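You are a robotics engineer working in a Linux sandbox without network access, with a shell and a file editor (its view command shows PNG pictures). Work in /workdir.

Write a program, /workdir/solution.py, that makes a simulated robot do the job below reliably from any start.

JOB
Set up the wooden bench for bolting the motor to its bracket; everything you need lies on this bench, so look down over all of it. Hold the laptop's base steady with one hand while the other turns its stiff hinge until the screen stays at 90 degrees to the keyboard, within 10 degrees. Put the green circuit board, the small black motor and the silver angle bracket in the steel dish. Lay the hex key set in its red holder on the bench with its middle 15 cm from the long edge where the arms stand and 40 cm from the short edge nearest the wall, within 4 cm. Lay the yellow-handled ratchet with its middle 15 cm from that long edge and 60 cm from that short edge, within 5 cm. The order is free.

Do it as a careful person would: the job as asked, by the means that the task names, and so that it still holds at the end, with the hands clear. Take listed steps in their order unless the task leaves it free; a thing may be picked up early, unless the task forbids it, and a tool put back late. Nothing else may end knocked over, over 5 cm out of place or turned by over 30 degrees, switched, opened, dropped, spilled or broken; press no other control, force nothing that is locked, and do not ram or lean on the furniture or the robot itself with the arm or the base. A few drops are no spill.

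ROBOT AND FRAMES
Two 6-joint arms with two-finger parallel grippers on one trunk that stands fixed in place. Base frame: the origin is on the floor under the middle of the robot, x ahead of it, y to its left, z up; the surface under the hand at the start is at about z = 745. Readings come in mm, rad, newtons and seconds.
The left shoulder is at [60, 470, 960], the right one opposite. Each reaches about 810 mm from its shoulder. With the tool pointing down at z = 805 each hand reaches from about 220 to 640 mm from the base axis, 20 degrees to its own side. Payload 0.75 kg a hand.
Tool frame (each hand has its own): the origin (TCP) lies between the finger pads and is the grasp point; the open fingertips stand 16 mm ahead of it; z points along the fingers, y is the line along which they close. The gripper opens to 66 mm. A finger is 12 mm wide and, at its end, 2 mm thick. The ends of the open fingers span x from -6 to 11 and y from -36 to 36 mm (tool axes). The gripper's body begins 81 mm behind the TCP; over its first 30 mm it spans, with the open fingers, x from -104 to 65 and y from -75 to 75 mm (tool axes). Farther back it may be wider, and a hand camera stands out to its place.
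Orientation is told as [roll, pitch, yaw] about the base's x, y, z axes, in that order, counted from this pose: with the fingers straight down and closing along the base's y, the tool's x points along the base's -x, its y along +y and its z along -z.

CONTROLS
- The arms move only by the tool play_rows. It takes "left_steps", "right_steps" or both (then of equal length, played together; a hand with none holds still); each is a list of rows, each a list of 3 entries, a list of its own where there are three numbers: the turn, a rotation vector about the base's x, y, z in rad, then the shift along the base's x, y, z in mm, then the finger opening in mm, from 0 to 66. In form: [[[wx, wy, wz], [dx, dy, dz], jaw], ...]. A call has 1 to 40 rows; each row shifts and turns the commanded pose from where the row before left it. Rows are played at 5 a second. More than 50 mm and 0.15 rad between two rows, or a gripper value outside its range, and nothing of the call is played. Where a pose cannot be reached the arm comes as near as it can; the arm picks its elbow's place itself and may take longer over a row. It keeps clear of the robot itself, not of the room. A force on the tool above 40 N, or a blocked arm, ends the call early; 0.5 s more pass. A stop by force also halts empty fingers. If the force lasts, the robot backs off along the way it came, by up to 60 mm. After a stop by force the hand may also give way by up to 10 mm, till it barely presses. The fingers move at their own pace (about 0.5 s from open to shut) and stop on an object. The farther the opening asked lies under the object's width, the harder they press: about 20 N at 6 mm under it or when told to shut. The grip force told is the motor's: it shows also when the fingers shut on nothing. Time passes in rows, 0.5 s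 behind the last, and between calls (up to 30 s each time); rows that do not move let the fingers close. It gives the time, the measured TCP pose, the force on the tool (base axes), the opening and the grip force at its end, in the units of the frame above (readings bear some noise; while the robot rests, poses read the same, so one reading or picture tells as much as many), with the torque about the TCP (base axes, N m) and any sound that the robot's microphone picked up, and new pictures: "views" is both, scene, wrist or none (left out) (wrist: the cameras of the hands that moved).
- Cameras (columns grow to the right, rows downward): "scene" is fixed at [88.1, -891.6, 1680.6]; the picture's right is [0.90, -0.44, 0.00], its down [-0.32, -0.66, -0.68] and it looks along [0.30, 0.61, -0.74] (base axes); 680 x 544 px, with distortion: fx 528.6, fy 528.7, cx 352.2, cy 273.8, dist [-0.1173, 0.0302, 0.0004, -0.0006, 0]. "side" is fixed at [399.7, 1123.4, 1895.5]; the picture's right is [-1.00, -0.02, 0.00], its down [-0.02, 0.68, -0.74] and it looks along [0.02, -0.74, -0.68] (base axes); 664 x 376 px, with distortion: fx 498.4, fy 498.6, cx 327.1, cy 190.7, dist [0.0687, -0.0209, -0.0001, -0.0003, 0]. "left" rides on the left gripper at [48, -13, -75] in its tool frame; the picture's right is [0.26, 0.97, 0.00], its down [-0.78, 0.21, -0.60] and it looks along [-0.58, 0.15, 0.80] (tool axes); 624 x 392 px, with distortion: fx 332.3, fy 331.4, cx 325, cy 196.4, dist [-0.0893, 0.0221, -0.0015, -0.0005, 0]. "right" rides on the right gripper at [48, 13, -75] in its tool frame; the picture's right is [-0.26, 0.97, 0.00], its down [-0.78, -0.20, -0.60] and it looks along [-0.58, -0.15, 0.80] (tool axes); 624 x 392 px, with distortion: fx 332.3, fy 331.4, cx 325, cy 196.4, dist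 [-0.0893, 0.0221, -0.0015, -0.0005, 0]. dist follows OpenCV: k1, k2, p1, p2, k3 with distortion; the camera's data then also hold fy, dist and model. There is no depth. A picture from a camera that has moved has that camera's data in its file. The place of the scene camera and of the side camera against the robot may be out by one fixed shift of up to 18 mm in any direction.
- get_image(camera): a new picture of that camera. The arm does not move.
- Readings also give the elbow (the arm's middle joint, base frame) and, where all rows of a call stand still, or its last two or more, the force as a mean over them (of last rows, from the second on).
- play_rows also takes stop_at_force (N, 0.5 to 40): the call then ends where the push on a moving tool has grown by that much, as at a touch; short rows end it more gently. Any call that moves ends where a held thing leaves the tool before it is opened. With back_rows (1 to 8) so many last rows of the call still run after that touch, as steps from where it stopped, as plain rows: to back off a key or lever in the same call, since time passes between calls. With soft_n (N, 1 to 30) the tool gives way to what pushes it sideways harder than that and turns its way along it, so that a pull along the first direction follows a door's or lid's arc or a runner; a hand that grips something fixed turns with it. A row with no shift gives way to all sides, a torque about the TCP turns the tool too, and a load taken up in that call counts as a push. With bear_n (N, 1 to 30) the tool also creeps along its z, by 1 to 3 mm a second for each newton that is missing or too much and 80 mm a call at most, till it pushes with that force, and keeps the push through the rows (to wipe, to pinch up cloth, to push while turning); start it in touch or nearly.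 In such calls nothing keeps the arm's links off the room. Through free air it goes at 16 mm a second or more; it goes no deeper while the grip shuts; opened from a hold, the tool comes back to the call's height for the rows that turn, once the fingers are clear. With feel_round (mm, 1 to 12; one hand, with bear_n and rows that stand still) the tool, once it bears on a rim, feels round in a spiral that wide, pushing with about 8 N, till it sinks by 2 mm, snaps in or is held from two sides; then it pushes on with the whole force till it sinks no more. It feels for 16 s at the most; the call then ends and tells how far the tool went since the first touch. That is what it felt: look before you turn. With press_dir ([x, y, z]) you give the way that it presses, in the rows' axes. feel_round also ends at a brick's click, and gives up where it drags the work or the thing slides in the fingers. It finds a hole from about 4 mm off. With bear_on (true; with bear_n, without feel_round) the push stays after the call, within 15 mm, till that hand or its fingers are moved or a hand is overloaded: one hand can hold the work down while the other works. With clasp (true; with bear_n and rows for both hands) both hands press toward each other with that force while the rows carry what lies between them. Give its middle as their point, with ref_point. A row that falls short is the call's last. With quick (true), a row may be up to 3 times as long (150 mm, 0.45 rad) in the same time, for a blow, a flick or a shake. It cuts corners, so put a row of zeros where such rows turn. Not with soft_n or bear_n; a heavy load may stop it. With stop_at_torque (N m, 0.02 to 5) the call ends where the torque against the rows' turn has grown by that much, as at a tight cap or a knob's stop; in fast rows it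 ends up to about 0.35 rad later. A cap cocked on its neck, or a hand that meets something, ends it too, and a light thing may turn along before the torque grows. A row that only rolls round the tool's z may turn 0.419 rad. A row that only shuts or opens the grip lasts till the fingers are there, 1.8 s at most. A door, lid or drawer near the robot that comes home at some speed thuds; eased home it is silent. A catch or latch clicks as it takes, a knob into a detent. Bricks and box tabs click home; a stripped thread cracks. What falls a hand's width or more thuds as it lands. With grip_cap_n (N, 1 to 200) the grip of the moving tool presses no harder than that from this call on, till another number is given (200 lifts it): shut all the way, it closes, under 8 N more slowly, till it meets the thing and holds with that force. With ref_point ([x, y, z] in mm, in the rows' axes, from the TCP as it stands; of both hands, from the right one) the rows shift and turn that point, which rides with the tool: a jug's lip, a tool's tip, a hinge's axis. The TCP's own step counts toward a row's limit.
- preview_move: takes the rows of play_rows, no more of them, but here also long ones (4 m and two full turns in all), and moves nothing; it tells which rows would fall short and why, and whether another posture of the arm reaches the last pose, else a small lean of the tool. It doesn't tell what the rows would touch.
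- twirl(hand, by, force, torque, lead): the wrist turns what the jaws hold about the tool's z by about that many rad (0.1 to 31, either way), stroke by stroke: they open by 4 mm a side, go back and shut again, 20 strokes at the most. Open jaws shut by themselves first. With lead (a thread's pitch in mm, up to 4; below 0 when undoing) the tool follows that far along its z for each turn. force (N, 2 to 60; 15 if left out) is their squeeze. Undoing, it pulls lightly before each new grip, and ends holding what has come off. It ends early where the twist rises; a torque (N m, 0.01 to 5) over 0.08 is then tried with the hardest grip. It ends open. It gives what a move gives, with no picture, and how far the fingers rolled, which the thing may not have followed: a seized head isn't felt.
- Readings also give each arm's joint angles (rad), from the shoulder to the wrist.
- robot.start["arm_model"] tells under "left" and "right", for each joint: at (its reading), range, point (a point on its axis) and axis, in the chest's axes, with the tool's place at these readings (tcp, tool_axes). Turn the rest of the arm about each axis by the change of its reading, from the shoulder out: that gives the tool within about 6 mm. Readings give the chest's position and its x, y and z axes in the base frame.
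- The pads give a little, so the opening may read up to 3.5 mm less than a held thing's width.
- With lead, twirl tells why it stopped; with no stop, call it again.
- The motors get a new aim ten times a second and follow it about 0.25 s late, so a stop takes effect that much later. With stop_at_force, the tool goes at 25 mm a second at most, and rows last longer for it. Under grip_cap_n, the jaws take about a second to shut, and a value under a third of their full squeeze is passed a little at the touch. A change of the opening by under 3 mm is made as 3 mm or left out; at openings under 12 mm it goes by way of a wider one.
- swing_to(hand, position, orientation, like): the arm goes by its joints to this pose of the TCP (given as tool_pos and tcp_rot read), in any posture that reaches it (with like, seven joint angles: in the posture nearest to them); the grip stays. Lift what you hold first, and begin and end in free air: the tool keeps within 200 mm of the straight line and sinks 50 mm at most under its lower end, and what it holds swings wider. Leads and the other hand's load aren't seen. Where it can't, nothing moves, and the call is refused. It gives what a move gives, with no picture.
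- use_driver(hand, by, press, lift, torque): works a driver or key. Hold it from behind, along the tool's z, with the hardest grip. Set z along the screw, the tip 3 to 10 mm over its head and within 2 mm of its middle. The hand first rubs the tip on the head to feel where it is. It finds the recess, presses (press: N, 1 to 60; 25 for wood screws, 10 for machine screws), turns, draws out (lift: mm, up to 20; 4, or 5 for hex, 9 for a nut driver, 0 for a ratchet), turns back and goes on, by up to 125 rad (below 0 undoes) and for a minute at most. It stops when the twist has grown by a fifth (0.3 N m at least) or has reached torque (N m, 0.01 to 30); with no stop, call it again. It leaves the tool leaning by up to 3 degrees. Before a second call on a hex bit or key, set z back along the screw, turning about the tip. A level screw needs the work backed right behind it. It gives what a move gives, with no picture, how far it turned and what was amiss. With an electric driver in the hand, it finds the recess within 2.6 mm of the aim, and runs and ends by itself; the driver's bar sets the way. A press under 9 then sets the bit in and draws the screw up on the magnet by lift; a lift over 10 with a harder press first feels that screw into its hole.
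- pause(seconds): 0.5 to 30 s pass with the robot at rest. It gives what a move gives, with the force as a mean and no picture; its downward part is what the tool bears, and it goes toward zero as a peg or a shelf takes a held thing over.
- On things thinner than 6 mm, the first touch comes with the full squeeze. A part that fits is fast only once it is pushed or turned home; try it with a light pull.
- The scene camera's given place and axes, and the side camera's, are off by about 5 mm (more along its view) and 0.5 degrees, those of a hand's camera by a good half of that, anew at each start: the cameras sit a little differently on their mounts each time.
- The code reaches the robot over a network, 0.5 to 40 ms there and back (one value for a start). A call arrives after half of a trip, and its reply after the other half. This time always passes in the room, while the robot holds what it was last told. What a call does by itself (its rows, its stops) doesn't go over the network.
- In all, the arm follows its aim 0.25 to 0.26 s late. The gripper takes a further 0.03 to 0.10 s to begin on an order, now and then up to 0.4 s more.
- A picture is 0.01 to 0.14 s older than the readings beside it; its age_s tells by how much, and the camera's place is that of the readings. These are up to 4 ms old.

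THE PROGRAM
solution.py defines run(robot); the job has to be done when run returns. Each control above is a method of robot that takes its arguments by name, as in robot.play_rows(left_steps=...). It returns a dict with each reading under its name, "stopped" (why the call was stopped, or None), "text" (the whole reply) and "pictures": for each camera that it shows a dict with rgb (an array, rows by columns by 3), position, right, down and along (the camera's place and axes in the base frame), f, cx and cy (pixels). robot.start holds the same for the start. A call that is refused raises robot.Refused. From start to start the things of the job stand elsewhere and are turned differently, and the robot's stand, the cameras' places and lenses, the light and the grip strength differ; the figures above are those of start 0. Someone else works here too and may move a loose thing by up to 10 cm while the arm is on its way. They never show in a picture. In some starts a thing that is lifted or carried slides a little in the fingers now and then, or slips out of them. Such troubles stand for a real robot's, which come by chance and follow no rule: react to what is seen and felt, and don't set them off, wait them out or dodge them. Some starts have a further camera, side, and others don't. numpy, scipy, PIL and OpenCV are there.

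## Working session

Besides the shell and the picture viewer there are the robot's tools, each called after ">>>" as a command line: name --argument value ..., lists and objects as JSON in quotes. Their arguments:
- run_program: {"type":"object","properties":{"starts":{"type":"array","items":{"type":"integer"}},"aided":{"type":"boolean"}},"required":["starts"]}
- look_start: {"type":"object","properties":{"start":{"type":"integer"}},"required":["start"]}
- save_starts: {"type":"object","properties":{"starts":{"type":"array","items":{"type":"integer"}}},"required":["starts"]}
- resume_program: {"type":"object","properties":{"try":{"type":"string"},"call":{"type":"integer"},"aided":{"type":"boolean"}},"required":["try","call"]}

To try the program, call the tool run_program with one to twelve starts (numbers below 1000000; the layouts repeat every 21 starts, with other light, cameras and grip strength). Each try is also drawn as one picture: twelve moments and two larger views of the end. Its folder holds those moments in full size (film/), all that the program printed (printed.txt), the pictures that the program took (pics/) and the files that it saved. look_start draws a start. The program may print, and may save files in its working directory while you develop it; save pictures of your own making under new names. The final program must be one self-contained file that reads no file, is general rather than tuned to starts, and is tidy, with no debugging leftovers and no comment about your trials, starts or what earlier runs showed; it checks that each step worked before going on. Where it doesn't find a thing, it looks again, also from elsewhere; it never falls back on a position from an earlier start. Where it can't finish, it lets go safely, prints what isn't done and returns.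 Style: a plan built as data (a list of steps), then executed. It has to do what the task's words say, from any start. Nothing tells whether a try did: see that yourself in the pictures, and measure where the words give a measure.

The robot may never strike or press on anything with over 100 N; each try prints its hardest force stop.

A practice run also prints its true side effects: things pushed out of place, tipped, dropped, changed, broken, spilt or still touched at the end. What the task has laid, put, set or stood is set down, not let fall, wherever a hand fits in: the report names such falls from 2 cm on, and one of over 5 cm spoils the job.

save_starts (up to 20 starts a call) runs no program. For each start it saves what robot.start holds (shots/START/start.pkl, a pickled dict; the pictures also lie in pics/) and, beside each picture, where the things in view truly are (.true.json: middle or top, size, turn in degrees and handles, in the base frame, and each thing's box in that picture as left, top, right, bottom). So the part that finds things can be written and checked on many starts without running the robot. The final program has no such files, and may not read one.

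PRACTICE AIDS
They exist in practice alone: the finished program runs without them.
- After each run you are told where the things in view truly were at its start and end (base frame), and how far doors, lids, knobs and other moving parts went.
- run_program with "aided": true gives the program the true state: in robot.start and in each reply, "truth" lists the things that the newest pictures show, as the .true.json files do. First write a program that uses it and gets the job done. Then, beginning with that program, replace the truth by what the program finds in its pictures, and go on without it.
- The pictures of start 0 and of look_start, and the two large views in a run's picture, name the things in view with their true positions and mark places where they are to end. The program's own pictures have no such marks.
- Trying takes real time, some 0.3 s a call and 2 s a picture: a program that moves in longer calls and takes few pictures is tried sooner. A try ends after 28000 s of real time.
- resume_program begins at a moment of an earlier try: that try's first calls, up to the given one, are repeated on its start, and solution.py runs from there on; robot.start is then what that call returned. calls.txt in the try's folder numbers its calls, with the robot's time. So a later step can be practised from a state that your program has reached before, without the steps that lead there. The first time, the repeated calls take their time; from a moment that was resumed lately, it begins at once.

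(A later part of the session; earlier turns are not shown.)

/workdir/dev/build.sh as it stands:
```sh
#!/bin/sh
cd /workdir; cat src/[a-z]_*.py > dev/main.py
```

```bash
cd /workdir; cat src/e_lid.py src/f_moves.py
```

```text
# ------------------------------------------------------------------ planning the laptop

UPRIGHT = np.pi / 2
BENCH_TOP = solid((-500, -1500, 0), (1500, 1500, BENCH_Z))
# Bare places on the palm rest, clear of the keys, the touchpad and the power button.
PALM_REST = grid((-152, -120, -85, 112, 150), (48, 66, 90))


def lid_solid(laptop, angle):
    return solid((-LAPTOP_HALF[0], -4, -LID_HALF_THICK), (LAPTOP_HALF[0], LID_LENGTH, LID_HALF_THICK),
                 *lid_frame(laptop, angle))


def base_solid(laptop):
    return solid((*-LAPTOP_HALF, 0), (*LAPTOP_HALF, DECK), *frame(laptop))


def lid_contact(arm, laptop, angles, spot, rot, face):
    """TCP places at which the shut fingers just touch the lid's back (face 1) or front (-1)."""
    hinge, axes = lid_frame(laptop, angles)
    pos = hinge + rotate(axes, spot) - FINGERTIP * rot[..., 2]
    fingers = arm.tool_balls(SHUT)[:FINGER_BALLS]
    local = ((pos - hinge)[..., None, :] + fingers[:, :3] @ inverse(rot)) @ axes
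    beside = np.hypot((np.abs(local[..., 0]) - LAPTOP_HALF[0]).clip(0),
                      (local[..., 1] - LID_LENGTH).clip(0))
    depth = np.sqrt((fingers[:, 3] ** 2 - beside ** 2).clip(0)) + LID_HALF_THICK - face * local[..., 2]
    back_off = np.where(beside < fingers[:, 3], depth, 0).max(-1)
    return pos + face * back_off[..., None] * axes[..., 2], back_off


def hold_options(arm, laptop, sweep, solids):
    """Ways (merit, pos, rot, joints) to press on the palm rest, clear of the turning lid."""
    spot, lean, toward, spin = grid(range(len(PALM_REST)), rad([0, 15, 28, 38, 46, 53]),
                                    rad(np.arange(-75, 76, 25)), rad([0, 45, -45, 90, -90])).T
    origin, axes = frame(laptop)
    place = PALM_REST[spot.astype(int)]
    tip = origin + np.c_[place, np.full(len(place), DECK + 2)] @ axes.T
    rot = leaning(lean, heading(tip - arm.shoulder) + toward, spin)
    pos = tip - FINGERTIP * rot[..., 2]
    joints, slack = arm.solve(pos[:, None] + np.outer([-8, 0, 50], UP), rot[:, None])
    inset = np.minimum((LAPTOP_HALF - np.abs(place)).min(1), place[:, 1] - 23)
    merit = 0.5 * slack.min(1).clip(max=25) + 0.5 * inset.clip(max=40) - 12 * lean - 2 * np.abs(spin)
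    ok = slack.min(1) > 2
    gap = arm.clearance(joints[ok, 1:], SHUT, solids + [lid_solid(laptop, a) for a in sweep]).min(1)
    palm = arm.gaps(joints[ok, 1], SHUT, [base_solid(laptop), BENCH_TOP])[:, FINGER_BALLS:].min(1)
    gap = np.minimum(gap, palm + 12)
    merit[~ok] = -np.inf
    merit[ok] += np.where(gap > 0, gap.clip(max=35), -np.inf)
    return [(merit[i], pos[i], rot[i], joints[i, 1]) for i in best_first(merit, 60)]


def push_options(arm, laptop, sweep, face, solids):
    """Ways (merit, spot, rot, joints) to push the lid through the sweep near its top edge."""
    along, lean, toward, spin = grid(np.linspace(-155, 155, 7), rad([0, 20, 35, 50, 65, 80]),
                                     rad(np.arange(-90, 91, 22.5)), rad([0, 90, -90, 165])).T
    spot = np.c_[along, np.full(len(along), LID_LENGTH - 30), np.zeros(len(along))]
    hinge, axes = lid_frame(laptop, np.mean(sweep))
    rot = leaning(lean, heading(hinge + spot @ axes.T - arm.shoulder) + toward, spin)
    angles = np.r_[sweep[0] + face * 0.16, sweep]
    pos, back_off = lid_contact(arm, laptop, angles, spot[:, None], rot[:, None], face)
    joints, slack = arm.solve(pos, rot[:, None])
    merit = 0.5 * slack.min(1).clip(max=25) - 0.7 * back_off[:, 1:].max(1) - 2 * np.abs(spin)
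    ok = (slack.min(1) > 2) & (back_off[:, 1:].max(1) < 28)
    gap = arm.clearance(joints[ok], SHUT, solids + [base_solid(laptop), BENCH_TOP]).min(1)
    for k, angle in enumerate(np.r_[sweep[0], sweep]):
        gaps = arm.gaps(joints[ok, k], SHUT, [lid_solid(laptop, angle)])
        gap = np.minimum(gap, gaps[:, FINGER_BALLS if k else 0:].min(1) + 8)
    merit[~ok] = -np.inf
    merit[ok] += np.where(gap > 8, gap.clip(max=35), -np.inf)
    return [(merit[i], spot[i], rot[i], joints[i]) for i in best_first(merit, 120)]


def plan_lid(arms, laptop, solids):
    """Chooses which hand holds the base and where, and where the other pushes the lid."""
    face = 1 if laptop[LID] > UPRIGHT else -1
    sweep = np.linspace(laptop[LID], UPRIGHT - face * rad(3), 5)
    best, best_merit = None, -np.inf
    for holder, pusher in (arms, arms[::-1]):
        pushes = push_options(pusher, laptop, sweep, face, solids)
        if not pushes:
            continue
        push_merit = np.array([push[0] for push in pushes])
        middles, radii = pusher.balls(np.array([push[3] for push in pushes]), SHUT)
        for merit, pos, rot, joints in hold_options(holder, laptop, sweep, solids):
            if merit + push_merit[0] + 30 <= best_merit:
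                break
            gap = (distance(middles, holder.as_solids(joints, SHUT)) - radii).min((1, 2))
            total = merit + push_merit + np.where(gap > 5, gap.clip(max=30), -np.inf)
            if total.max() > best_merit:
                _, spot, push_rot, _ = pushes[total.argmax()]
                best, best_merit = (holder, pos, rot, pusher, spot, push_rot, face), total.max()
    if best is None:
        raise Trouble("no way to reach the laptop with both hands")
    return best


# ------------------------------------------------------------------ planning to move a thing

LOOK = np.array([28.0, 0.0, -85.0])     # tool axes: from here the hand's camera sees the grasp point
HOVER = np.array([0.0, 0.0, -38.0])

Grasp = namedtuple("Grasp", "pos rot width merit")
Move = namedtuple("Move", "hand grasp place final")


def grasps(shape):
    """All ways to take a thing, as arrays in its own axes."""
    which, flip, lean, roll = grid(range(len(shape.grips)), (0, np.pi),
                                   rad([0, 14, -14, 27, -27, 40, -40]), rad([0, 12, -12, 24, -24])).T
    point, closing, width, tips = (np.array(entry)[which.astype(int)] for entry in zip(*shape.grips))
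    rot = about(2, rad(closing - 90) + flip) @ about(1, lean) @ about(0, roll) @ TOOL_DOWN
    lowest = (rot[:, 2, ::2] @ FINGER[:, :3:2].T - FINGER[:, 3]).min(1) - np.abs(roll) * width / 2
    slide = (tips - lowest - point[:, 2]) / rot[:, 2, 2]
    return Grasp(point + slide[:, None] * rot[..., 2], rot, width, -14 * lean ** 2 - 120 * np.abs(roll))


def tool_at(pose, grasp):
    origin, axes = frame(pose)
    return origin + rotate(axes, grasp.pos), axes @ grasp.rot


def raised(pose):
    """How far a thing is lifted from this pose; out of the dish it is more."""
    return np.where(pose[..., LIFT] > 0, 62.0, 42.0)


def opening(width, taking):
    return min(OPEN, width + (26 if taking else 9))


def comfort(gap):
    """Merit of a clearance: it rises fast at first, and a touch rules a choice out."""
    return np.where(gap > 0, -45 * np.exp(-gap.clip(0) / 9), -np.inf)


def rate(arm, shape, poses, solids, taking, wanted=0.0):
    """Merit of each grasp (columns) for taking a thing at, or putting it to, each pose (rows)."""
    ways = grasps(shape)
    merit = wanted + ways.merit / 2 + np.zeros((len(poses), 1))
    rows, columns = np.nonzero(np.isfinite(merit))
    pos, rot = tool_at(poses[rows], Grasp(*(entry[columns] for entry in ways)))
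    stations = [pos, pos + UP * raised(poses[rows, None]), pos + rot @ HOVER, pos + rot @ LOOK]
    joints, slack = arm.solve(np.stack(stations, 1), rot[:, None])
    slack = slack.min(1)
    ok = slack > 0
    merit[rows, columns] += np.where(ok, -14 * np.exp(-slack.clip(0) / 12), -np.inf)
    if solids and ok.any():
        middles, radii = arm.balls(joints[ok], opening(ways.width.max(), taking))
        above = (middles[..., 2] - radii)[..., FINGER_BALLS:].min((1, 2)) - BENCH_Z
        gap = (distance(middles, solids, 90) - radii).min((1, 2))
        merit[rows[ok], columns[ok]] += comfort(np.minimum(gap, above))
    return merit


def room_for(shape, poses, bench, solids, wanted):
    """Merit of bench poses by their distance from other things and from the bench's edges."""
    origin, axes = frame(poses)
    points = origin[:, None] + Thing(shape).points(25) @ inverse(axes)
    middle, edges = frame(bench.pose)
    inside = (BENCH_HALF - np.abs((points - middle) @ edges)[..., :2]).min(2)
    return comfort((np.minimum(distance(points, solids), 3 * inside).min(1) - 6) * 20 / wanted)


def bench_poses(spots, turns):
    spot, yaw = grid(range(len(spots)), np.arange(turns) * 2 * np.pi / turns).T
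    return np.c_[spots[spot.astype(int)], 0 * yaw, yaw, 0 * yaw]


def packed(shape, middle, board):
    """Poses in the dish: the motor beside the board, the bracket on the board's heat sink."""
    origin, axes = frame(board)
    aside = (np.r_[middle, 0] - origin) @ axes[:, 1]
    side, yaws = np.copysign(1, aside), np.arange(4) * np.pi / 2
    if shape is MOTOR:
        spots = np.tile([-1.5, side * np.clip(abs(aside) + 28, 35, 44), 0], (4, 1))
    else:
        spots = [-3, -6 * side, HEAT_SINK_TOP] - about(2, yaws) @ BRACKET_BALANCE
    return np.c_[board[:3] + spots @ axes.T, board[YAW] + yaws, 0 * yaws]


def plan_move(arms, thing, places, place_merit, bench, solids):
    """The next move that takes a thing to one of the places, or else to where a hand can."""
    def best(merits, poses, final):
        side, row, column = np.unravel_index(np.argmax(merits), merits.shape)
        return Move(arms[side], Grasp(*(entry[column] for entry in grasps(shape))), poses[row], final)

    def rates(poses, taking, wanted, solids=solids):
        return np.array([rate(arm, shape, poses, solids, taking, one) for arm, one in zip(arms, wanted)])

    def relays(spots, solids):
        first, second = (rates(spots, taking, np.where(far_end > far_end.max() - 14, far_end, -np.inf), solids)
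                         for taking, far_end in ((False, take), (True, put.max(1))))
        return first + second.max((0, 2))[:, None]

    shape = thing.shape
    take = rates(thing.pose[None], True, (0, 0))
    put = rates(places, False, [place_merit[:, None]] * 2)
    direct = take + put
    if direct.max() < take.max() + put.max() - 22:
        spots = bench_poses(grid(np.arange(240, 441, 25), np.arange(-125, 126, 25)), 12)
        room = room_for(shape, spots, bench, solids, 60)
        chosen = best_first(room + relays(spots, []).max((0, 2)), 24)
        relay = relays(spots[chosen], solids) + room[chosen, None]
        if relay.max(initial=-np.inf) - 20 > direct.max():
            return best(relay, spots[chosen], False)
    if not np.isfinite(direct.max()):
        raise Trouble(f"no way to reach the {shape.name} and its place")
    return best(direct, places, True)
```

```bash
cd /workdir; cat src/g_world.py
```

```text
# ------------------------------------------------------------------ what the robot knows of the bench

LOOSE = (DISH, HEX_KEYS, BOARD, RATCHET, MOTOR, BRACKET)
SEEN = 0.25             # the fit, for each picture that shows a thing, from which it counts as seen
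UNEXPLORED = solid((180, -1500, 0), (1500, 1500, 1015))


def spread(radians, mm):
    """Spreads for the pose of a camera."""
    return np.repeat([radians, mm], 3)


class Workplace:
    """The two hands, and the things as the pictures have last shown them."""

    def __init__(self, robot):
        self.robot = robot
        readings = dict(robot.start)
        self.hands = [Hand(robot, side, readings) for side in ("left", "right")]
        self.things = {PLATFORM.name: Thing(PLATFORM)}
        self.mounts = {}        # how the fixed cameras differ from their given places
        self.sights = {hand: (self.hand_view(hand, robot.start), hand.pose) for hand in self.hands}

    def __getitem__(self, shape):
        return self.things[shape.name]

    def __contains__(self, shape):
        return shape.name in self.things

    def note(self, thing):
        self.things[thing.shape.name] = thing

    def forget(self, shape):
        self.things.pop(shape.name, None)

    def known(self, *without):
        names = [shape.name for shape in without]
        return [thing for name, thing in self.things.items() if name not in names]

    def solids(self, *without):
        unknown = [] if LAPTOP in self else [UNEXPLORED]
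        return [one for thing in self.known(*without) for one in thing.solids()] + unknown

    def other(self, hand):
        return self.hands[hand is self.hands[0]]

    def obstacles(self, hand):
        other = self.other(hand)
        return self.solids() + other.as_solids(other.joints, other.width)

    def park(self, *hands):
        for hand in hands or self.hands:
            if np.abs(hand.joints - PARKED).max() > 0.1:
                hand.travel(PARKED, self.obstacles(hand))

    # ---- pictures

    def covered(self, view):
        for hand in self.hands:
            middles, radii = hand.balls(hand.joints, hand.width)
            load = slice(FINGER_BALLS, FINGER_BALLS + len(hand.load))
            view.cover(middles, radii)
            view.cover(middles[load], radii[load], joined=True)
        return view

    def hand_view(self, hand, reply=None):
        picture = (reply or self.robot.get_image(camera=hand.side))["pictures"][hand.side]
        pos, _ = hand.read_pose
        return self.covered(View(picture, pos, hand.plane(pos), hand.fault))

    def fixed_views(self):
        """Pictures of the fixed cameras, which are set right by the robot's own platform."""
        views, platform = [], [self[PLATFORM]]
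        for name in ("scene", "side"):
            if name in self.robot.start["pictures"]:
                view = self.covered(View(self.robot.get_image(camera=name)["pictures"][name]))
                if name not in self.mounts:
                    align([view], platform, platform, view, spread(0.025, 0), 9)
                    adjust([view], platform, platform, {view: spread(0.008, 10)}, (8, 6, 4, 3))
                view.pose = self.mounts.setdefault(name, view.pose)
                views.append(view)
        return views

    def calibrate(self, hand, doubt=0.05):
        """Learns from the hand's picture of known things how its readings are out."""
        view, known = self.hand_view(hand), self.known()
        before = sharpness([view], known, known)
        align([view], known, known, view, spread(doubt, 0))
        adjust([view], known, known, {view: spread(doubt / 2, 6)}, (12, 9, 7, 5, 4, 3))
        if sharpness([view], known, known) > max(before, 0.25):
            hand.fault = view.pose
        view.pose = hand.fault.copy()
        return view

    def overview(self, hand, spots, wanted):
        """Takes the hand to where its camera sees most of the wanted spots, and looks."""
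        out, toward, high, spin = grid((200, 280, 360, 440), hand.sign * rad(range(-15, 91, 15)),
                                       (1010, 1090), rad(range(-160, 161, 20))).T
        pos = hand.shoulder * [1, 1, 0] + np.c_[out * np.cos(toward), out * np.sin(toward), high]
        rot = leaning(0 * out, toward, spin)
        joints, slack = hand.solve(pos, rot)
        free = np.flatnonzero((slack > 5) & (hand.clearance(joints, OPEN, self.obstacles(hand)) > 45))
        sight, (origin, axes) = self.sights[hand]
        eyes = pos + rot @ ((sight.position - origin) @ axes)
        worth = np.array([sight.shows(sight.project(origin + (spots - pos[i]) @ rot[i] @ axes.T))
                          * (self[LAPTOP].met(spots, eyes[i]).min(0) > 1)
                          * ((eyes[i, 2] - BENCH_Z) / length(spots - eyes[i])).clip(max=0.8) ** 2 for i in free])
        if not len(free):
            raise Trouble(f"no place for the {hand.side} hand to look from")
        best = (worth @ wanted).argmax()
        wanted *= 1 - 1.2 * worth[best]
        hand.jaw = OPEN
        hand.travel(joints[free[best]], self.obstacles(hand))
        return self.calibrate(hand, 0.06 if hand.fault.any() else 0.12)

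    # ---- finding things

    def find_furniture(self, views):
        """Finds the bench and the laptop."""
        rim = self[PLATFORM].points(6) + BENCH_Z * UP
        for view in views:
            view.cover(rim, np.full(len(rim), 8))
        for shape, reach in ((BENCH, (200, 350)), (LAPTOP, (350, 520))):
            middle = self[BENCH].pose[:3] if shape is LAPTOP else (540, 0, 0)
            fit, thing = locate(views, shape, middle, reach, self.known(shape))
            if fit < 0.1:
                raise Trouble(f"the {shape.name} is not to be seen")
            self.note(thing)
            adjust(views, [thing], self.known(), {thing: leeway(shape, 10)}, (6, 5, 4, 3))

    def find_loose(self, views, shapes):
        """Finds these things on the bench; the motor and the bracket can pass for each other."""
        def find(order, known):
            matches = []
            for shape in order:
                fit, thing = locate(views, shape, self[BENCH].pose[:3] - [50, 0, 0], (330, 560), known)
                adjust(views, [thing], known + [thing], {thing: leeway(shape, 6)}, (4, 3))
                if fit > SEEN * max(1, len(outlines(views, [thing], known + [thing])) * 0.8):
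                    matches.append((fit, thing))
                    known = known + [thing]
            return matches

        alike = [shape for shape in shapes if shape is MOTOR or shape is BRACKET]
        for _, thing in find(shapes[:len(shapes) - len(alike)], self.known()):
            self.note(thing)
        orders = [find(order, self.known()) for order in permutations(alike)]
        for _, thing in max(orders, key=lambda matches: sum(fit for fit, _ in matches)):
            self.note(thing)

    def survey(self, shapes, rounds):
        """Looks over the bench from more and more places till these things are found."""
        self.park()
        views = self.fixed_views()
        if LAPTOP not in self:
            self.find_furniture(views)
        middle, axes = frame(self[BENCH].pose)
        spots = middle + grid(range(-305, 306, 30), range(-505, 506, 30), [10]) @ axes.T
        wanted = 1.0 * (np.min([length(spots - hand.shoulder) for hand in self.hands], 0) < 780)
        for _ in range(rounds):
            for hand in self.hands:
                self.park(self.other(hand))
                views.append(self.overview(hand, spots, wanted))
            self.find_loose(views, [shape for shape in LOOSE if shape not in self])
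            if all(shape in self for shape in shapes):
                return

    def need(self, *shapes):
        """Makes sure that the places of these things are known."""
        if any(shape not in self for shape in shapes):
            self.survey(shapes, 3)
        for shape in shapes:
            if shape not in self:
                raise Trouble(f"the {shape.name} is not to be seen")

    def inspect(self, hand, shape):
        """Finds a thing afresh in the hand's own picture, and so relative to the fingers."""
        view, expected = self.hand_view(hand), self[shape]
        known = [thing for thing in self.known(shape) if thing.pose[LIFT] == 0]
        fit, thing = recognise(view, expected, 115, known)
        off = thing.pose[:3] - expected.pose[:3]
        if length(off) < 22:        # more likely the hand is out than the thing has moved
            thing.pose[:3] -= 0.7 * off
            view.pose[3:] -= 0.7 * off @ view.plane
        every = known + [thing]
        loose = {view: spread(0.02, 5), thing: leeway(shape, 5 if length(off) < 22 else 20)}
        adjust([view], every, every, loose, (12, 9, 7, 5, 4, 3))
        if fit + 0.5 * sharpness([view], [thing], every) < (0.2 if len(hand.load) else 0.45):
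            self.forget(shape)
            raise Trouble(f"the {shape.name} is not where it was")
        hand.fault = view.pose
        self.note(thing)
        return view

    def measure(self, shape):
        """Finds a thing afresh near its last place with the fixed cameras; returns its pose."""
        views, known = self.fixed_views(), self.known(shape)
        fit, thing = locate(views, shape, self[shape].pose[:3], 120, known)
        adjust(views, [thing], known + [thing], {thing: leeway(shape, 10)}, (6, 5, 4, 3))
        if fit > SEEN:
            self.note(thing)
        return self[shape].pose
```

```bash
cd /workdir; cat src/h_skills.py src/i_plan.py
```

```text
# ------------------------------------------------------------------ turning the screen

def shifted(pose, other, mm, degrees):
    return length(pose[:2] - other[:2]) > mm or abs(wrap(pose[YAW] - other[YAW])) > rad(degrees)


def screen_is_upright(work):
    return LAPTOP in work and abs(work[LAPTOP].pose[LID] - UPRIGHT) < rad(6)


def turn_screen(work):
    """One hand presses on the palm rest while the other pushes the lid near its top edge."""
    work.need(LAPTOP)
    laptop = work[LAPTOP].pose.copy()
    holder, pos, rot, pusher, spot, push_rot, face = plan_lid(work.hands, laptop, work.solids(LAPTOP, BENCH))

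    def contact(*angles):
        return lid_contact(pusher, laptop, np.array(angles), spot, push_rot, face)[0]

    work.park(pusher)
    holder.jaw = pusher.jaw = SHUT
    holder.go(pos + 50 * UP, rot, work.obstacles(holder))
    if shifted(work.measure(LAPTOP), laptop, 14, 4):
        raise Trouble("the laptop is not where it was")
    work.calibrate(holder)
    holder.approach(pos, rot, np.outer([28, 8], UP))
    holder.rest(10, bear_n=10, press_dir=[0, 0, -1], bear_on=True)
    if length(holder.pose[0] - pos) > 22:
        raise Trouble("the hand has not come to rest on the laptop's base")
    pusher.go(contact(laptop[LID] + face * 0.16)[0], push_rot, work.obstacles(pusher))
    angle, aim = laptop[LID], UPRIGHT
    for _ in range(3):
        path, _ = pusher.solve(contact(*np.linspace(angle, aim, 8)), push_rot)
        pusher.trace(path, 8, pressing=True)
        left = work.measure(LAPTOP)[LID] - UPRIGHT
        if face * left < rad(3):
            break
        angle, aim = aim, aim - np.clip(left, -rad(12), rad(12))
    pusher.settle(contact(aim + face * 0.2)[0], push_rot, 12)
    work.park(pusher)
    holder.settle(pos + 50 * UP, rot, 12)
    work.park(holder)
    work.measure(LAPTOP)


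# ------------------------------------------------------------------ moving things

def take(work, shape, hand, grasp):
    """Looks closely, grips and lifts; returns the grasp as it came out."""
    def look():
        work.inspect(hand, shape)
        if shifted(work[shape].pose, planned, 22, 14):
            raise Trouble(f"the {shape.name} lies otherwise than planned")
        return tool_at(work[shape].pose, grasp)

    planned = work[shape].pose
    work.park(work.other(hand))
    hand.jaw = OPEN
    pos, rot = tool_at(planned, grasp)
    hand.go(pos + rot @ LOOK, rot, work.obstacles(hand))
    pos, rot = look()
    hand.jaw = opening(grasp.width, True)
    hand.line(pos + rot @ HOVER * 1.15, rot)
    pos, rot = look()
    hand.approach(pos, rot, np.outer([0.55, 0.2, 0], rot @ HOVER))
    hand.grip(SHUT)
    if not -5 < hand.width - grasp.width < 5 or hand.width < 0.6:
        raise Trouble(f"the fingers have missed the {shape.name}")
    thing = work[shape]
    (pos, rot), (origin, axes) = hand.pose, frame(thing.pose)
    points = origin + thing.points(20) @ axes.T
    hand.load = np.c_[(points - pos) @ rot, np.full(len(points), 3)]
    work.forget(shape)
    hand.settle(pos + UP * raised(thing.pose), rot, 12)
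    return grasp._replace(pos=(pos - origin) @ axes)


def put(work, shape, hand, grasp, place):
    """Carries the held thing to its place, sets it down there and looks at it."""
    pos, rot = tool_at(place, grasp)
    hand.go(pos + UP * raised(place), rot, work.obstacles(hand))
    if place[LIFT] > 0:
        before = work[DISH].pose
        work.inspect(hand, DISH)
        place = place + np.r_[work[DISH].pose[:2] - before[:2], 0, 0, 0]
        pos, rot = tool_at(place, grasp)
    hand.approach(pos, rot, np.outer([0.6, 0.25], UP * raised(place)))
    hand.lower(pos, rot)
    hand.grip(opening(grasp.width, False))
    hand.load = NO_LOAD
    work.note(Thing(shape, place))
    hand.settle(hand.pose[0] + rot @ HOVER, rot, 15)
    hand.line(pos + rot @ LOOK, rot)
    hand.grip(OPEN)
    if place[LIFT] == 0:
        work.inspect(hand, shape)
    else:
        view = work.inspect(hand, DISH)
        fit, board = recognise(view, work[BOARD], 30, [])
        if shape is BOARD:
            work.note(board)


def move_thing(work, shape, places, merit):
    """Takes a thing to the best of these places, or one leg of the way."""
    move = plan_move(work.hands, work[shape], places, merit, work[BENCH], work.solids(shape, BENCH))
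    grasp = take(work, shape, move.hand, move.grasp)
    put(work, shape, move.hand, grasp, move.place)


def is_in_dish(work, shape):
    return shape in work and DISH in work and length(work[shape].pose[:2] - work[DISH].pose[:2]) < 50


def put_in_dish(work, shape):
    work.need(shape, DISH)
    middle = work[DISH].pose[:2]
    yaws = np.arange(24) * np.pi / 12
    boards = np.c_[about(2, yaws) @ [0, -16, DISH_FLOOR[1]] + np.r_[middle, 0], yaws, 0 * yaws]
    boards = np.vstack([boards, boards + np.pi * np.eye(5)[YAW]])
    if shape is BOARD:
        solids = work.solids(BENCH, BOARD, BRACKET, MOTOR)
        merit = [max(-60, *(rate(hand, MOTOR, packed(MOTOR, middle, board)[:2], solids, False).max()
                            for hand in work.hands)) for board in boards[:24]]
        move_thing(work, shape, boards, np.tile(merit, 2))
    else:
        places = packed(shape, middle, work[BOARD].pose if is_in_dish(work, BOARD) else boards[0])
        move_thing(work, shape, places, np.zeros(len(places)))


def bench_spot(work, from_long_edge, from_short_edge):
    """A place measured from the edge where the arms stand and from the wall's end of the bench."""
    middle, axes = frame(work[BENCH].pose)
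    return (middle + axes @ [from_long_edge - BENCH_HALF[0], BENCH_HALF[1] - from_short_edge, 0])[:2]


def is_laid(work, shape, spot, within):
    return shape in work and length(work[shape].pose[:2] - bench_spot(work, *spot)) < 0.6 * within


def lay(work, shape, spot, within):
    work.need(shape)
    goal = bench_spot(work, *spot)
    places = bench_poses(goal + grid(*[np.array([0, -0.25, 0.25]) * within] * 2), 24)
    room = room_for(shape, places, work[BENCH], work.solids(shape, BENCH), 30)
    move_thing(work, shape, places, room - 0.7 * length(places[:, :2] - goal))


def back_off(work):
    """After trouble: lets go, and draws the hands back from whatever they are near."""
    for hand in work.hands:
        with suppress(Trouble):
            pos, rot = hand.pose
            if hand.clearance(hand.joints, hand.width, work.solids()) < 20:
                hand.grip(min(OPEN, hand.width + 12))
                hand.load = NO_LOAD
                hand.settle(pos + rot @ HOVER, rot, 12)
            hand.load = NO_LOAD


# ------------------------------------------------------------------ the job

Step = namedtuple("Step", "text action check details")

PLAN = [
    Step("turn the laptop's screen to 90 degrees", turn_screen, screen_is_upright, {}),
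    Step("put the circuit board in the dish", put_in_dish, is_in_dish, dict(shape=BOARD)),
    Step("put the motor in the dish", put_in_dish, is_in_dish, dict(shape=MOTOR)),
    Step("put the angle bracket in the dish", put_in_dish, is_in_dish, dict(shape=BRACKET)),
    Step("lay the hex key set at its place", lay, is_laid, dict(shape=HEX_KEYS, spot=(150, 400), within=40)),
    Step("lay the ratchet at its place", lay, is_laid, dict(shape=RATCHET, spot=(150, 600), within=50)),
]
TRIES = 4


def run(robot):
    work = Workplace(robot)
    for step in PLAN:
        for _ in range(TRIES):
            if step.check(work, **step.details):
                break
            try:
                step.action(work, **step.details)
            except Trouble as trouble:
                print(f"{step.text}: {trouble}")
                back_off(work)
    work.park()
    for step in PLAN:
        if not step.check(work, **step.details):
            print(f"NOT DONE: {step.text}")
```

```bash
cd /workdir; sh dev/build.sh; cat > solution.py <<'E'
import sys; sys.path.insert(0,'/workdir/dev')
import diag
def run(robot): diag.run(robot,1)
E
```

```text
(no output)
```

>>> run_program --starts '[1,2,3,5]' --aided true

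```text
start 1: the program ran to its end; ended at 458 s after 182 calls; force stops 1, the hardest at 40 N; side effects: none; picture: runs/015_start1/film.png
truly, at the start (base frame, mm): laptop middle [671.0, -120.0, 754.0], turned -124.0 degrees; laptop lid middle [508.0, -10.0, 857.0], turned to 130.3 degrees (shut 0.0, open 135.0); driver board middle [367.0, 38.0, 754.0], turned -120.0 degrees; steel parts dish middle [566.0, 217.0, 767.0], turned -175.0 degrees; stepper motor middle [276.0, -322.0, 774.0], turned -157.0 degrees; angle bracket middle [263.0, -99.0, 760.0], turned -153.0 degrees; hex key set middle [362.0, 302.0, 759.0], turned 55.0 degrees; packing bench top [525.0, -125.0, 745.0], turned -90.0 degrees; ratchet middle [356.0, -417.0, 761.0], turned 74.0 degrees
truly, at the end (base frame, mm): laptop middle [671.0, -120.0, 754.0], turned -124.0 degrees; laptop lid middle [575.0, -55.0, 886.0], turned to 87.4 degrees (shut 0.0, open 135.0); driver board middle [553.0, 227.0, 760.0], turned 60.0 degrees; steel parts dish middle [566.0, 220.0, 767.0], turned -173.0 degrees; stepper motor middle [588.0, 202.0, 779.0], turned -121.0 degrees; angle bracket middle [263.0, -99.0, 760.0], turned -153.0 degrees; hex key set middle [351.0, -3.0, 759.0], turned 0.0 degrees; packing bench top [525.0, -125.0, 745.0], turned -90.0 degrees; ratchet middle [351.0, -204.0, 761.0], turned -115.0 degrees
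truly, parts that move: laptop lid turns from 0 (shut) to 135 (open) degrees: 130.3 at the start, 87.4 to 130.6 on the way, 87.4 at the end; laptop power button slides from 0 (shut) to 2 (open) mm: -0 at the start, -0 to -0 on the way, -0 at the end
:-2,5,0° fit 0.66/0.28 fault [-1.3  1.5  0.5] [-7.5 12.8 -6.9]
[115 302s]  put ([588.0, 202.0, 779.0], -121.0, 3, [749.0, 809.0])
[115 302s] move angle bracket right relay lean 40 roll 0 [340.  75.   0.] 270
[118 312s]   inspect r bra:234,-116,-166°!! fit 0.19/0.25 fault [-8.8  0.6  3.6] [ 1.9  2.9 -8. ]
put the angle bracket in the dish: the angle bracket lies otherwise than planned
put the angle bracket in the dish: no way to reach the angle bracket and its place
put the angle bracket in the dish: no way to reach the angle bracket and its place
put the angle bracket in the dish: no way to reach the angle bracket and its place
[118 312s] move hex key set left final lean 0 roll 0 [350.1   1.8   0. ] 0
[121 327s]   inspect l key:-1,4,-1° fit 0.64/0.46 fault [-1.   1.7  0.5] [-9.4 14.4 -5.6]
[123 329s]   inspect l key:-1,5,-1° fit 0.68/0.59 fault [-0.9  1.7  0.5] [-8.7 13.9 -4.7]
[128 338s]  took w 35.6 off [-0.2  1.9 -2.9]
[137 354s]   inspect l key:-2,5,1° fit 0.80/0.56 fault [-1.6  1.9  1.3] [-12.5  14.6  -4.2]
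[137 354s]  put ([351.0, -3.0, 759.0], 0.0, 0, [745.0, 773.0])
[137 354s] move ratchet right final lean 0 roll 0 [ 350.4 -198.2    0. ] 240
[140 369s]   inspect r rat:1,1,-3° fit 0.41/0.55 fault [-8.3  0.5  3.8] [ 0.1  2.3 -9.3]
[142 373s]   inspect r rat:2,1,-4° fit 0.37/0.46 fault [-8.1  0.4  3.8] [ -1.4   3.9 -10.5]
[147 383s]  took w 22.3 off [-0.2 -0.7 -2.4]
[153 396s]    STOP stopped in row 2 (right hand): the force on the tool passed its limit at 40 N (the readings are from after the stop); the commanded pose is now the me
lay the ratchet at its place: the right hand was stopped: stopped in row 2 (right hand): the force on the tool passed its limit at 40 N (the readings are from after the stop); the commanded pose is now the measured one
[160 407s]   calibrate l 0.70 fault [-2.   2.2 -0.3] [-8.1 10.3 -3. ]
[163 415s]   calibrate r 0.46 fault [-8.1  0.1  0.2] [-4.  -2.4 -0.6]
[163 415s] loose 4 rat:1,6,0°
[163 415s] move ratchet right final lean 0 roll 0 [ 350.4 -198.2    0. ] 240
[165 426s]   inspect r rat:2,5,-5° fit 0.63/0.50 fault [-8.3  0.2  0.8] [-2.5  2.8 -1.7]
[167 430s]   inspect r rat:-1,6,-5° fit 0.58/0.37 fault [-7.5  0.6  1.8] [ 0.   5.5 -3.1]
[172 439s]  took w 22.3 off [-1.1  0.2 -2.1]
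[181 453s]   inspect r rat:-3,7,-4° fit 0.62/0.56 fault [-7.1  0.9  2.7] [ 0.4  7.4 -4.6]
[181 453s]  put ([351.0, -204.0, 761.0], -115.0, 0, [745.0, 777.0])
NOT DONE: put the angle bracket in the dish
[182 458s] end; cpu 130 wall 641

start 2: the program ran to its end; ended at 838 s after 314 calls; force stops 0; side effects: none; picture: runs/015_start2/film.png
truly, at the start (base frame, mm): laptop middle [715.0, -204.0, 754.0], turned -94.0 degrees; laptop lid middle [519.0, -191.0, 857.0], turned to 130.3 degrees (shut 0.0, open 135.0); driver board middle [357.0, -182.0, 754.0], turned 80.0 degrees; steel parts dish middle [553.0, 153.0, 767.0], turned 111.0 degrees; stepper motor middle [450.0, -321.0, 774.0], turned 113.0 degrees; angle bracket middle [505.0, -254.0, 760.0], turned 92.0 degrees; hex key set middle [343.0, 40.0, 759.0], turned -52.0 degrees; packing bench top [575.0, -225.0, 745.0], turned -90.0 degrees; ratchet middle [325.0, -471.0, 761.0], turned 165.0 degrees
truly, at the end (base frame, mm): laptop middle [714.0, -203.0, 754.0], turned -94.0 degrees; laptop lid middle [589.0, -193.0, 886.0], turned to 92.0 degrees (shut 0.0, open 135.0); driver board middle [306.0, -175.0, 754.0], turned 154.0 degrees; steel parts dish middle [554.0, 155.0, 767.0], turned 112.0 degrees; stepper motor middle [556.0, 183.0, 778.0], turned 90.0 degrees; angle bracket middle [562.0, 145.0, 764.0], turned -179.0 degrees; hex key set middle [402.0, -101.0, 759.0], turned -44.0 degrees; packing bench top [575.0, -225.0, 745.0], turned -90.0 degrees; ratchet middle [325.0, -471.0, 761.0], turned 165.0 degrees
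truly, parts that move: laptop lid turns from 0 (shut) to 135 (open) degrees: 130.3 at the start, 92 to 134.3 on the way, 92 at the end; laptop power button slides from 0 (shut) to 2 (open) mm: -0 at the start, -0 to -0 on the way, -0 at the end

[230 656s] move angle bracket left final lean 27 roll 0 [546.  149.   21.6] 180
[233 667s]   inspect l bra:-5,19,-1° fit 0.54/0.68 fault [-5.1 -1.1  4.3] [-18.4   4.4   1.2]
[235 670s]   inspect l bra:-6,19,-0°!! fit 0.56/0.68 fault [-5.3 -1.1  4.5] [-18.2   4.1   1.4]
[241 680s]  took w 1.8 off [  0.8  -0.9 -12.1]
[243 683s]   inspect l dis:-2,16,0° fit 0.39/0.29 fault [-5.  -1.5  4.4] [-19.4   0.3   0.4]
[252 700s]   inspect l dis:-4,12,0° fit 0.89/0.36 fault [-5.3 -1.6  4.4] [-21.    6.1   0.1]
[252 700s]  put ([562.0, 145.0, 764.0], -179.0, 0, [749.0, 779.0])
[252 700s] move hex key set right final lean 14 roll 0 [401.7 -83.3   0. ] 135
[255 714s]   inspect r key:2,26,-1°!! fit 0.75/0.49 fault [-7.3  1.8  7.1] [13.1  6.8 -6.4]
[257 716s]   inspect r key:-1,25,-1°!! fit 0.71/0.57 fault [-8.2  1.8  7.5] [13.8  6.8 -8.4]
[263 726s]  took w 35.3 off [-0.4 -2.2 -0.8]
[273 742s]   inspect r key:-1,12,-1° fit 0.78/0.57 fault [-6.2  2.5  8. ] [  0.9  17.3 -15.9]
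[273 742s]  put ([402.0, -101.0, 759.0], -44.0, 0, [745.0, 773.0])
[273 742s] move ratchet right final lean 0 roll 0 [ 401.5 -283.3    0. ] 210
[275 753s]   inspect r rat:-1,19,-1° fit 0.42/0.64 fault [-4.9  2.4  9. ] [  8.3  12.  -19.5]
[277 757s]   inspect r rat:-2,18,-2° fit 0.38/0.55 fault [-4.9  2.6  9. ] [  6.8  15.8 -18.6]
lay the ratchet at its place: the fingers have missed the ratchet
[283 768s] move ratchet right final lean 0 roll 0 [ 401.5 -283.3    0. ] 210
[285 775s]   inspect r rat:-4,19,-1° fit 0.40/0.58 fault [-4.9  2.8  9.9] [  8.2  12.1 -17.3]
[287 779s]   inspect r rat:-3,17,-1° fit 0.42/0.57 fault [-4.9  2.8 10.1] [  5.6  15.9 -17.4]
lay the ratchet at its place: the fingers have missed the ratchet
[293 790s] move ratchet right final lean 0 roll 0 [ 401.5 -283.3    0. ] 210
[295 797s]   inspect r rat:-6,20,-0°!! fit 0.41/0.61 fault [-4.3  3.2 10.3] [  8.6  12.  -18.2]
[297 800s]   inspect r rat:-4,18,-1° fit 0.40/0.56 fault [-4.3  3.1 10.5] [  5.9  15.7 -18. ]
lay the ratchet at its place: the fingers have missed the ratchet
[303 812s] move ratchet right final lean 14 roll 0 [ 401.5 -283.3    0. ] 210
[305 818s]   inspect r rat:-2,19,-0° fit 0.48/0.63 fault [-4.4  3.1 10. ] [  1.9  13.6 -18.8]
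[307 822s]   inspect r rat:-2,19,-1° fit 0.40/0.40 fault [-4.3  2.9 10.2] [  5.8  14.5 -20. ]
lay the ratchet at its place: the fingers have missed the ratchet
NOT DONE: put the circuit board in the dish
NOT DONE: lay the ratchet at its place
[314 838s] end; cpu 294 wall 1273

start 3: the program ran to its end; ended at 431 s after 174 calls; force stops 0; side effects: none; picture: runs/015_start3/film.png
truly, at the start (base frame, mm): laptop middle [695.0, -172.0, 754.0], turned -8.0 degrees; laptop lid middle [667.0, -367.0, 857.0], turned to 130.3 degrees (shut 0.0, open 135.0); driver board middle [402.0, 41.0, 754.0], turned -158.0 degrees; steel parts dish middle [391.0, 235.0, 767.0], turned -157.0 degrees; stepper motor middle [459.0, -267.0, 774.0], turned 68.0 degrees; angle bracket middle [450.0, -91.0, 760.0], turned -25.0 degrees; hex key set middle [274.0, 43.0, 759.0], turned -154.0 degrees; packing bench top [525.0, -125.0, 745.0], turned -90.0 degrees; ratchet middle [475.0, -532.0, 761.0], turned -70.0 degrees
truly, at the end (base frame, mm): laptop middle [695.0, -172.0, 754.0], turned -8.0 degrees; laptop lid middle [679.0, -286.0, 886.0], turned to 87.2 degrees (shut 0.0, open 135.0); driver board middle [378.0, 233.0, 758.0], turned 105.0 degrees; steel parts dish middle [389.0, 235.0, 767.0], turned -154.0 degrees; stepper motor middle [417.0, 236.0, 779.0], turned -75.0 degrees; angle bracket middle [376.0, 220.0, 782.0], turned 15.0 degrees; hex key set middle [351.0, 4.0, 759.0], turned -177.0 degrees; packing bench top [525.0, -125.0, 745.0], turned -90.0 degrees; ratchet middle [347.0, -202.0, 761.0], turned -119.0 degrees
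truly, parts that move: laptop lid turns from 0 (shut) to 135 (open) degrees: 130.3 at the start, 87.2 to 130.6 on the way, 87.2 at the end; laptop power button slides from 0 (shut) to 2 (open) mm: -0 at the start, -0 to -0 on the way, -0 at the end
4.0, 235.0, 779.0], -77.0, 3, [749.0, 809.0])
[89 247s] move angle bracket left final lean 40 roll 0 [372.4 224.   21.6] 735
[91 253s]   inspect l bra:45,-26,118°!! fit 0.41/0.30 fault [-1.2  4.3  1.6] [ -2.4   8.4 -10.5]
put the angle bracket in the dish: the angle bracket lies otherwise than planned
[91 253s] move angle bracket right relay lean 0 roll 0 [ 315. -100.    0.] 300
[94 262s]   inspect r bra:-1,8,-0° fit 0.87/0.49 fault [-3.1  1.1  3.1] [-1.8  3.8  2.3]
put the angle bracket in the dish: the angle bracket lies otherwise than planned
[94 262s] move angle bracket left final lean 27 roll 0 [372.4 224.   21.6] 735
[97 271s]   inspect l bra:-6,7,-2° fit 0.42/0.67 fault [-1.1  4.9  2.4] [ -0.   21.7 -11.1]
[99 274s]   inspect l bra:-2,6,-1° fit 0.51/0.51 fault [0.3 2.8 2. ] [-2.3 18.4 -7.8]
[105 284s]  took w 1.8 off [ 2.5 -1.  -5.1]
[107 288s]   inspect l dis:1,4,0° fit 0.20/0.65 fault [0.9 1.2 2.4] [ 1.2 25.2 -5.6]
[116 303s]   inspect l dis:1,4,0° fit 0.74/0.74 fault [1.6 1.  2.5] [-3.4 27.1 -6.4]
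[116 303s]  put ([376.0, 220.0, 782.0], 15.0, 0, [767.0, 797.0])
[116 303s] move hex key set left final lean 14 roll 0 [349.7  -1.2   0. ] 120
[118 314s]   inspect l key:4,2,2° fit 0.47/0.47 fault [2.6 1.4 2.9] [-6.7  9.  -5.5]
[120 317s]   inspect l key:9,6,1° fit 0.59/0.49 fault [2.4 1.7 3.1] [-6.7 -6.6 -2.7]
[126 328s]  took w 35.5 off [-0.2 -0.2 -9. ]
[135 343s]   inspect l key:-11,-5,1° fit 0.72/0.67 fault [1.6 2.6 2.9] [-6.4 -7.4  0.7]
[135 343s]  put ([377.0, -17.0, 759.0], -61.0, 0, [745.0, 773.0])
[135 343s] move hex key set right final lean 0 roll 0 [349.7  -1.2   0. ] 0
[138 356s]   inspect r key:-8,1,-2° fit 0.79/0.57 fault [-2.2  0.1  2.7] [-9.   0.5  0.2]
[140 358s]   inspect r key:-7,-1,-2° fit 0.78/0.68 fault [-1.8  0.9  2.1] [-8.3 -0.7 -0. ]
[146 368s]  took w 35.4 off [-1.4  1.2 -4.1]
[155 385s]   inspect r key:-1,-2,-2° fit 0.82/0.54 fault [-1.9  0.7  4. ] [-5.   0.4  1.1]
[155 385s]  put ([351.0, 4.0, 759.0], -177.0, 0, [745.0, 773.0])
[155 385s] move ratchet right final lean 0 roll 0 [ 349.7 -201.2    0. ] 240
[157 396s]   inspect r rat:-3,2,-0° fit 0.67/0.50 fault [-1.9  1.1  4.2] [-2.5 -3.3 -0.7]
[159 400s]   inspect r rat:-4,0,-0° fit 0.57/0.44 fault [-2.3  1.2  4.4] [-2.9 -2.3 -2.2]
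[164 410s]  took w 22.2 off [-0.1 -1.9 -1.5]
[173 426s]   inspect r rat:1,1,-1° fit 0.63/0.63 fault [-2.   0.7  5.1] [-2.2 -3.2 -3.6]
[173 426s]  put ([347.0, -202.0, 761.0], -119.0, 0, [745.0, 777.0])
[174 431s] end; cpu 107 wall 600

start 5: the program ran to its end; ended at 349 s after 140 calls; force stops 0; side effects: none; picture: runs/015_start5/film.png
truly, at the start (base frame, mm): laptop middle [665.0, 128.0, 754.0], turned -10.0 degrees; laptop lid middle [633.0, -66.0, 857.0], turned to 130.3 degrees (shut 0.0, open 135.0); driver board middle [384.0, 286.0, 754.0], turned -28.0 degrees; steel parts dish middle [513.0, 389.0, 767.0], turned -92.0 degrees; stepper motor middle [422.0, 36.0, 774.0], turned -77.0 degrees; angle bracket middle [381.0, -30.0, 760.0], turned 102.0 degrees; hex key set middle [260.0, 225.0, 759.0], turned 54.0 degrees; packing bench top [525.0, 25.0, 745.0], turned -90.0 degrees; ratchet middle [501.0, -353.0, 761.0], turned 103.0 degrees
truly, at the end (base frame, mm): laptop middle [665.0, 128.0, 754.0], turned -10.0 degrees; laptop lid middle [648.0, 23.0, 886.0], turned to 83.0 degrees (shut 0.0, open 135.0); driver board middle [513.0, 369.0, 760.0], turned 1.0 degrees; steel parts dish middle [511.0, 379.0, 767.0], turned -92.0 degrees; stepper motor middle [510.0, 409.0, 779.0], turned 2.0 degrees; angle bracket middle [518.0, 358.0, 784.0], turned 90.0 degrees; hex key set middle [349.0, 147.0, 759.0], turned 61.0 degrees; packing bench top [525.0, 25.0, 745.0], turned -90.0 degrees; ratchet middle [348.0, -45.0, 761.0], turned 152.0 degrees
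truly, parts that move: laptop lid turns from 0 (shut) to 135 (open) degrees: 130.3 at the start, 83 to 130.6 on the way, 83 at the end; laptop power button slides from 0 (shut) to 2 (open) mm: -0 at the start, -0 to -0 on the way, -0 at the end
l boa:-1,-1,1° fit 0.87/0.87 fault [-0.8  0.3 -3.2] [0.9 2.6 3.7]
[46 167s]   inspect l boa:1,-1,1° fit 0.88/0.87 fault [-0.8  0.4 -3.3] [2.4 1.9 2.6]
[51 175s]  took w 28.9 off [ 2.  -0.5 -0.4]
[53 179s]   inspect l dis:-1,0,0° fit 0.24/0.44 fault [-0.8  1.4 -2.5] [3.9 4.4 1.9]
[61 191s]   inspect l dis:6,8,0° fit 0.46/0.73 fault [ 0.1 -0.1 -2.7] [ 5.2 10.8  0.1]
[61 191s]  put ([512.0, 366.0, 760.0], 0.0, 3, [749.0, 771.0])
[61 191s] move motor left final lean 27 roll 0 [516.2 414.5   4. ] 91
[63 199s]   inspect l mot:0,2,-0° fit 0.79/0.82 fault [-0.3  0.7 -3. ] [0.5 2.7 2. ]
[65 201s]   inspect l mot:-0,2,-0° fit 0.88/0.79 fault [-0.4  0.7 -3. ] [1.  0.8 1.9]
[71 212s]  took w 33.4 off [ 1.9  0.2 -0.3]
[73 218s]   inspect l dis:1,4,0° fit 0.10/0.08 fault [-0.9  1.2 -3.7] [ 4.7  4.8 -0.9]
[82 232s]   inspect l dis:-0,2,0° fit 0.35/0.81 fault [-1.5  1.8 -4. ] [ 6.1  5.5 -2.4]
[82 232s]  put ([510.0, 408.0, 779.0], 1.0, 3, [749.0, 809.0])
[82 232s] move angle bracket left final lean 14 roll 0 [521.8 368.   21.6] 91
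[84 237s]   inspect l bra:4,1,-0° fit 0.56/0.41 fault [-1.9  2.  -3.3] [ 8.2  9.2 -1.3]
[86 240s]   inspect l bra:4,0,5° fit 0.46/0.28 fault [-2.4  0.9 -3.5] [ 7.2 10.  -1.5]
[91 248s]  took w 1.9 off [-3.8 -1.3  2.5]
[93 254s]   inspect l dis:2,-2,0° fit 0.11/0.41 fault [-4.   0.6 -3. ] [ 6.4  8.4 -0.6]
[101 268s]   inspect l dis:3,0,0° fit 0.63/0.54 fault [-3.5 -0.2 -3.9] [ 3.9 11.5 -4.1]
[101 268s]  put ([518.0, 358.0, 784.0], 90.0, 4, [768.0, 801.0])
[101 268s] move hex key set left final lean 27 roll 0 [349.3 151.    0. ] 60
[103 276s]   inspect l key:-0,3,1° fit 0.75/0.65 fault [-1.4  1.7 -3.2] [ 0.5  5.  -2.1]
[105 278s]   inspect l key:0,4,0° fit 0.70/0.68 fault [-1.3  1.3 -3.5] [-0.   1.4 -1.4]
[110 287s]  took w 35.7 off [ 0.1  0.1 -0.7]
[119 301s]   inspect l key:1,3,-0° fit 0.75/0.66 fault [-0.3  0.8 -3.3] [ 0.4  4.  -2.7]
[119 301s]  put ([349.0, 147.0, 759.0], 61.0, 0, [745.0, 773.0])
[119 301s] move ratchet right final lean 0 roll 0 [349.5 -49.    0. ] 150
[122 313s]   inspect r rat:-0,-1,-2° fit 0.58/0.49 fault [-3.9 -1.4  3.5] [-2.8  6.3 -3.5]
[124 317s]   inspect r rat:-1,-1,-3° fit 0.48/0.43 fault [-3.8 -1.5  3.6] [-1.6  7.2 -2.9]
[130 328s]  took w 22.0 off [ 0.6  1.2 -5.7]
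[139 343s]   inspect r rat:1,-3,-1° fit 0.67/0.57 fault [-2.7 -1.9  4.1] [-2.1  4.3 -3. ]
[139 343s]  put ([348.0, -45.0, 761.0], 152.0, 0, [745.0, 777.0])
NOT DONE: turn the laptop's screen to 90 degrees
[140 349s] end; cpu 113 wall 544
```

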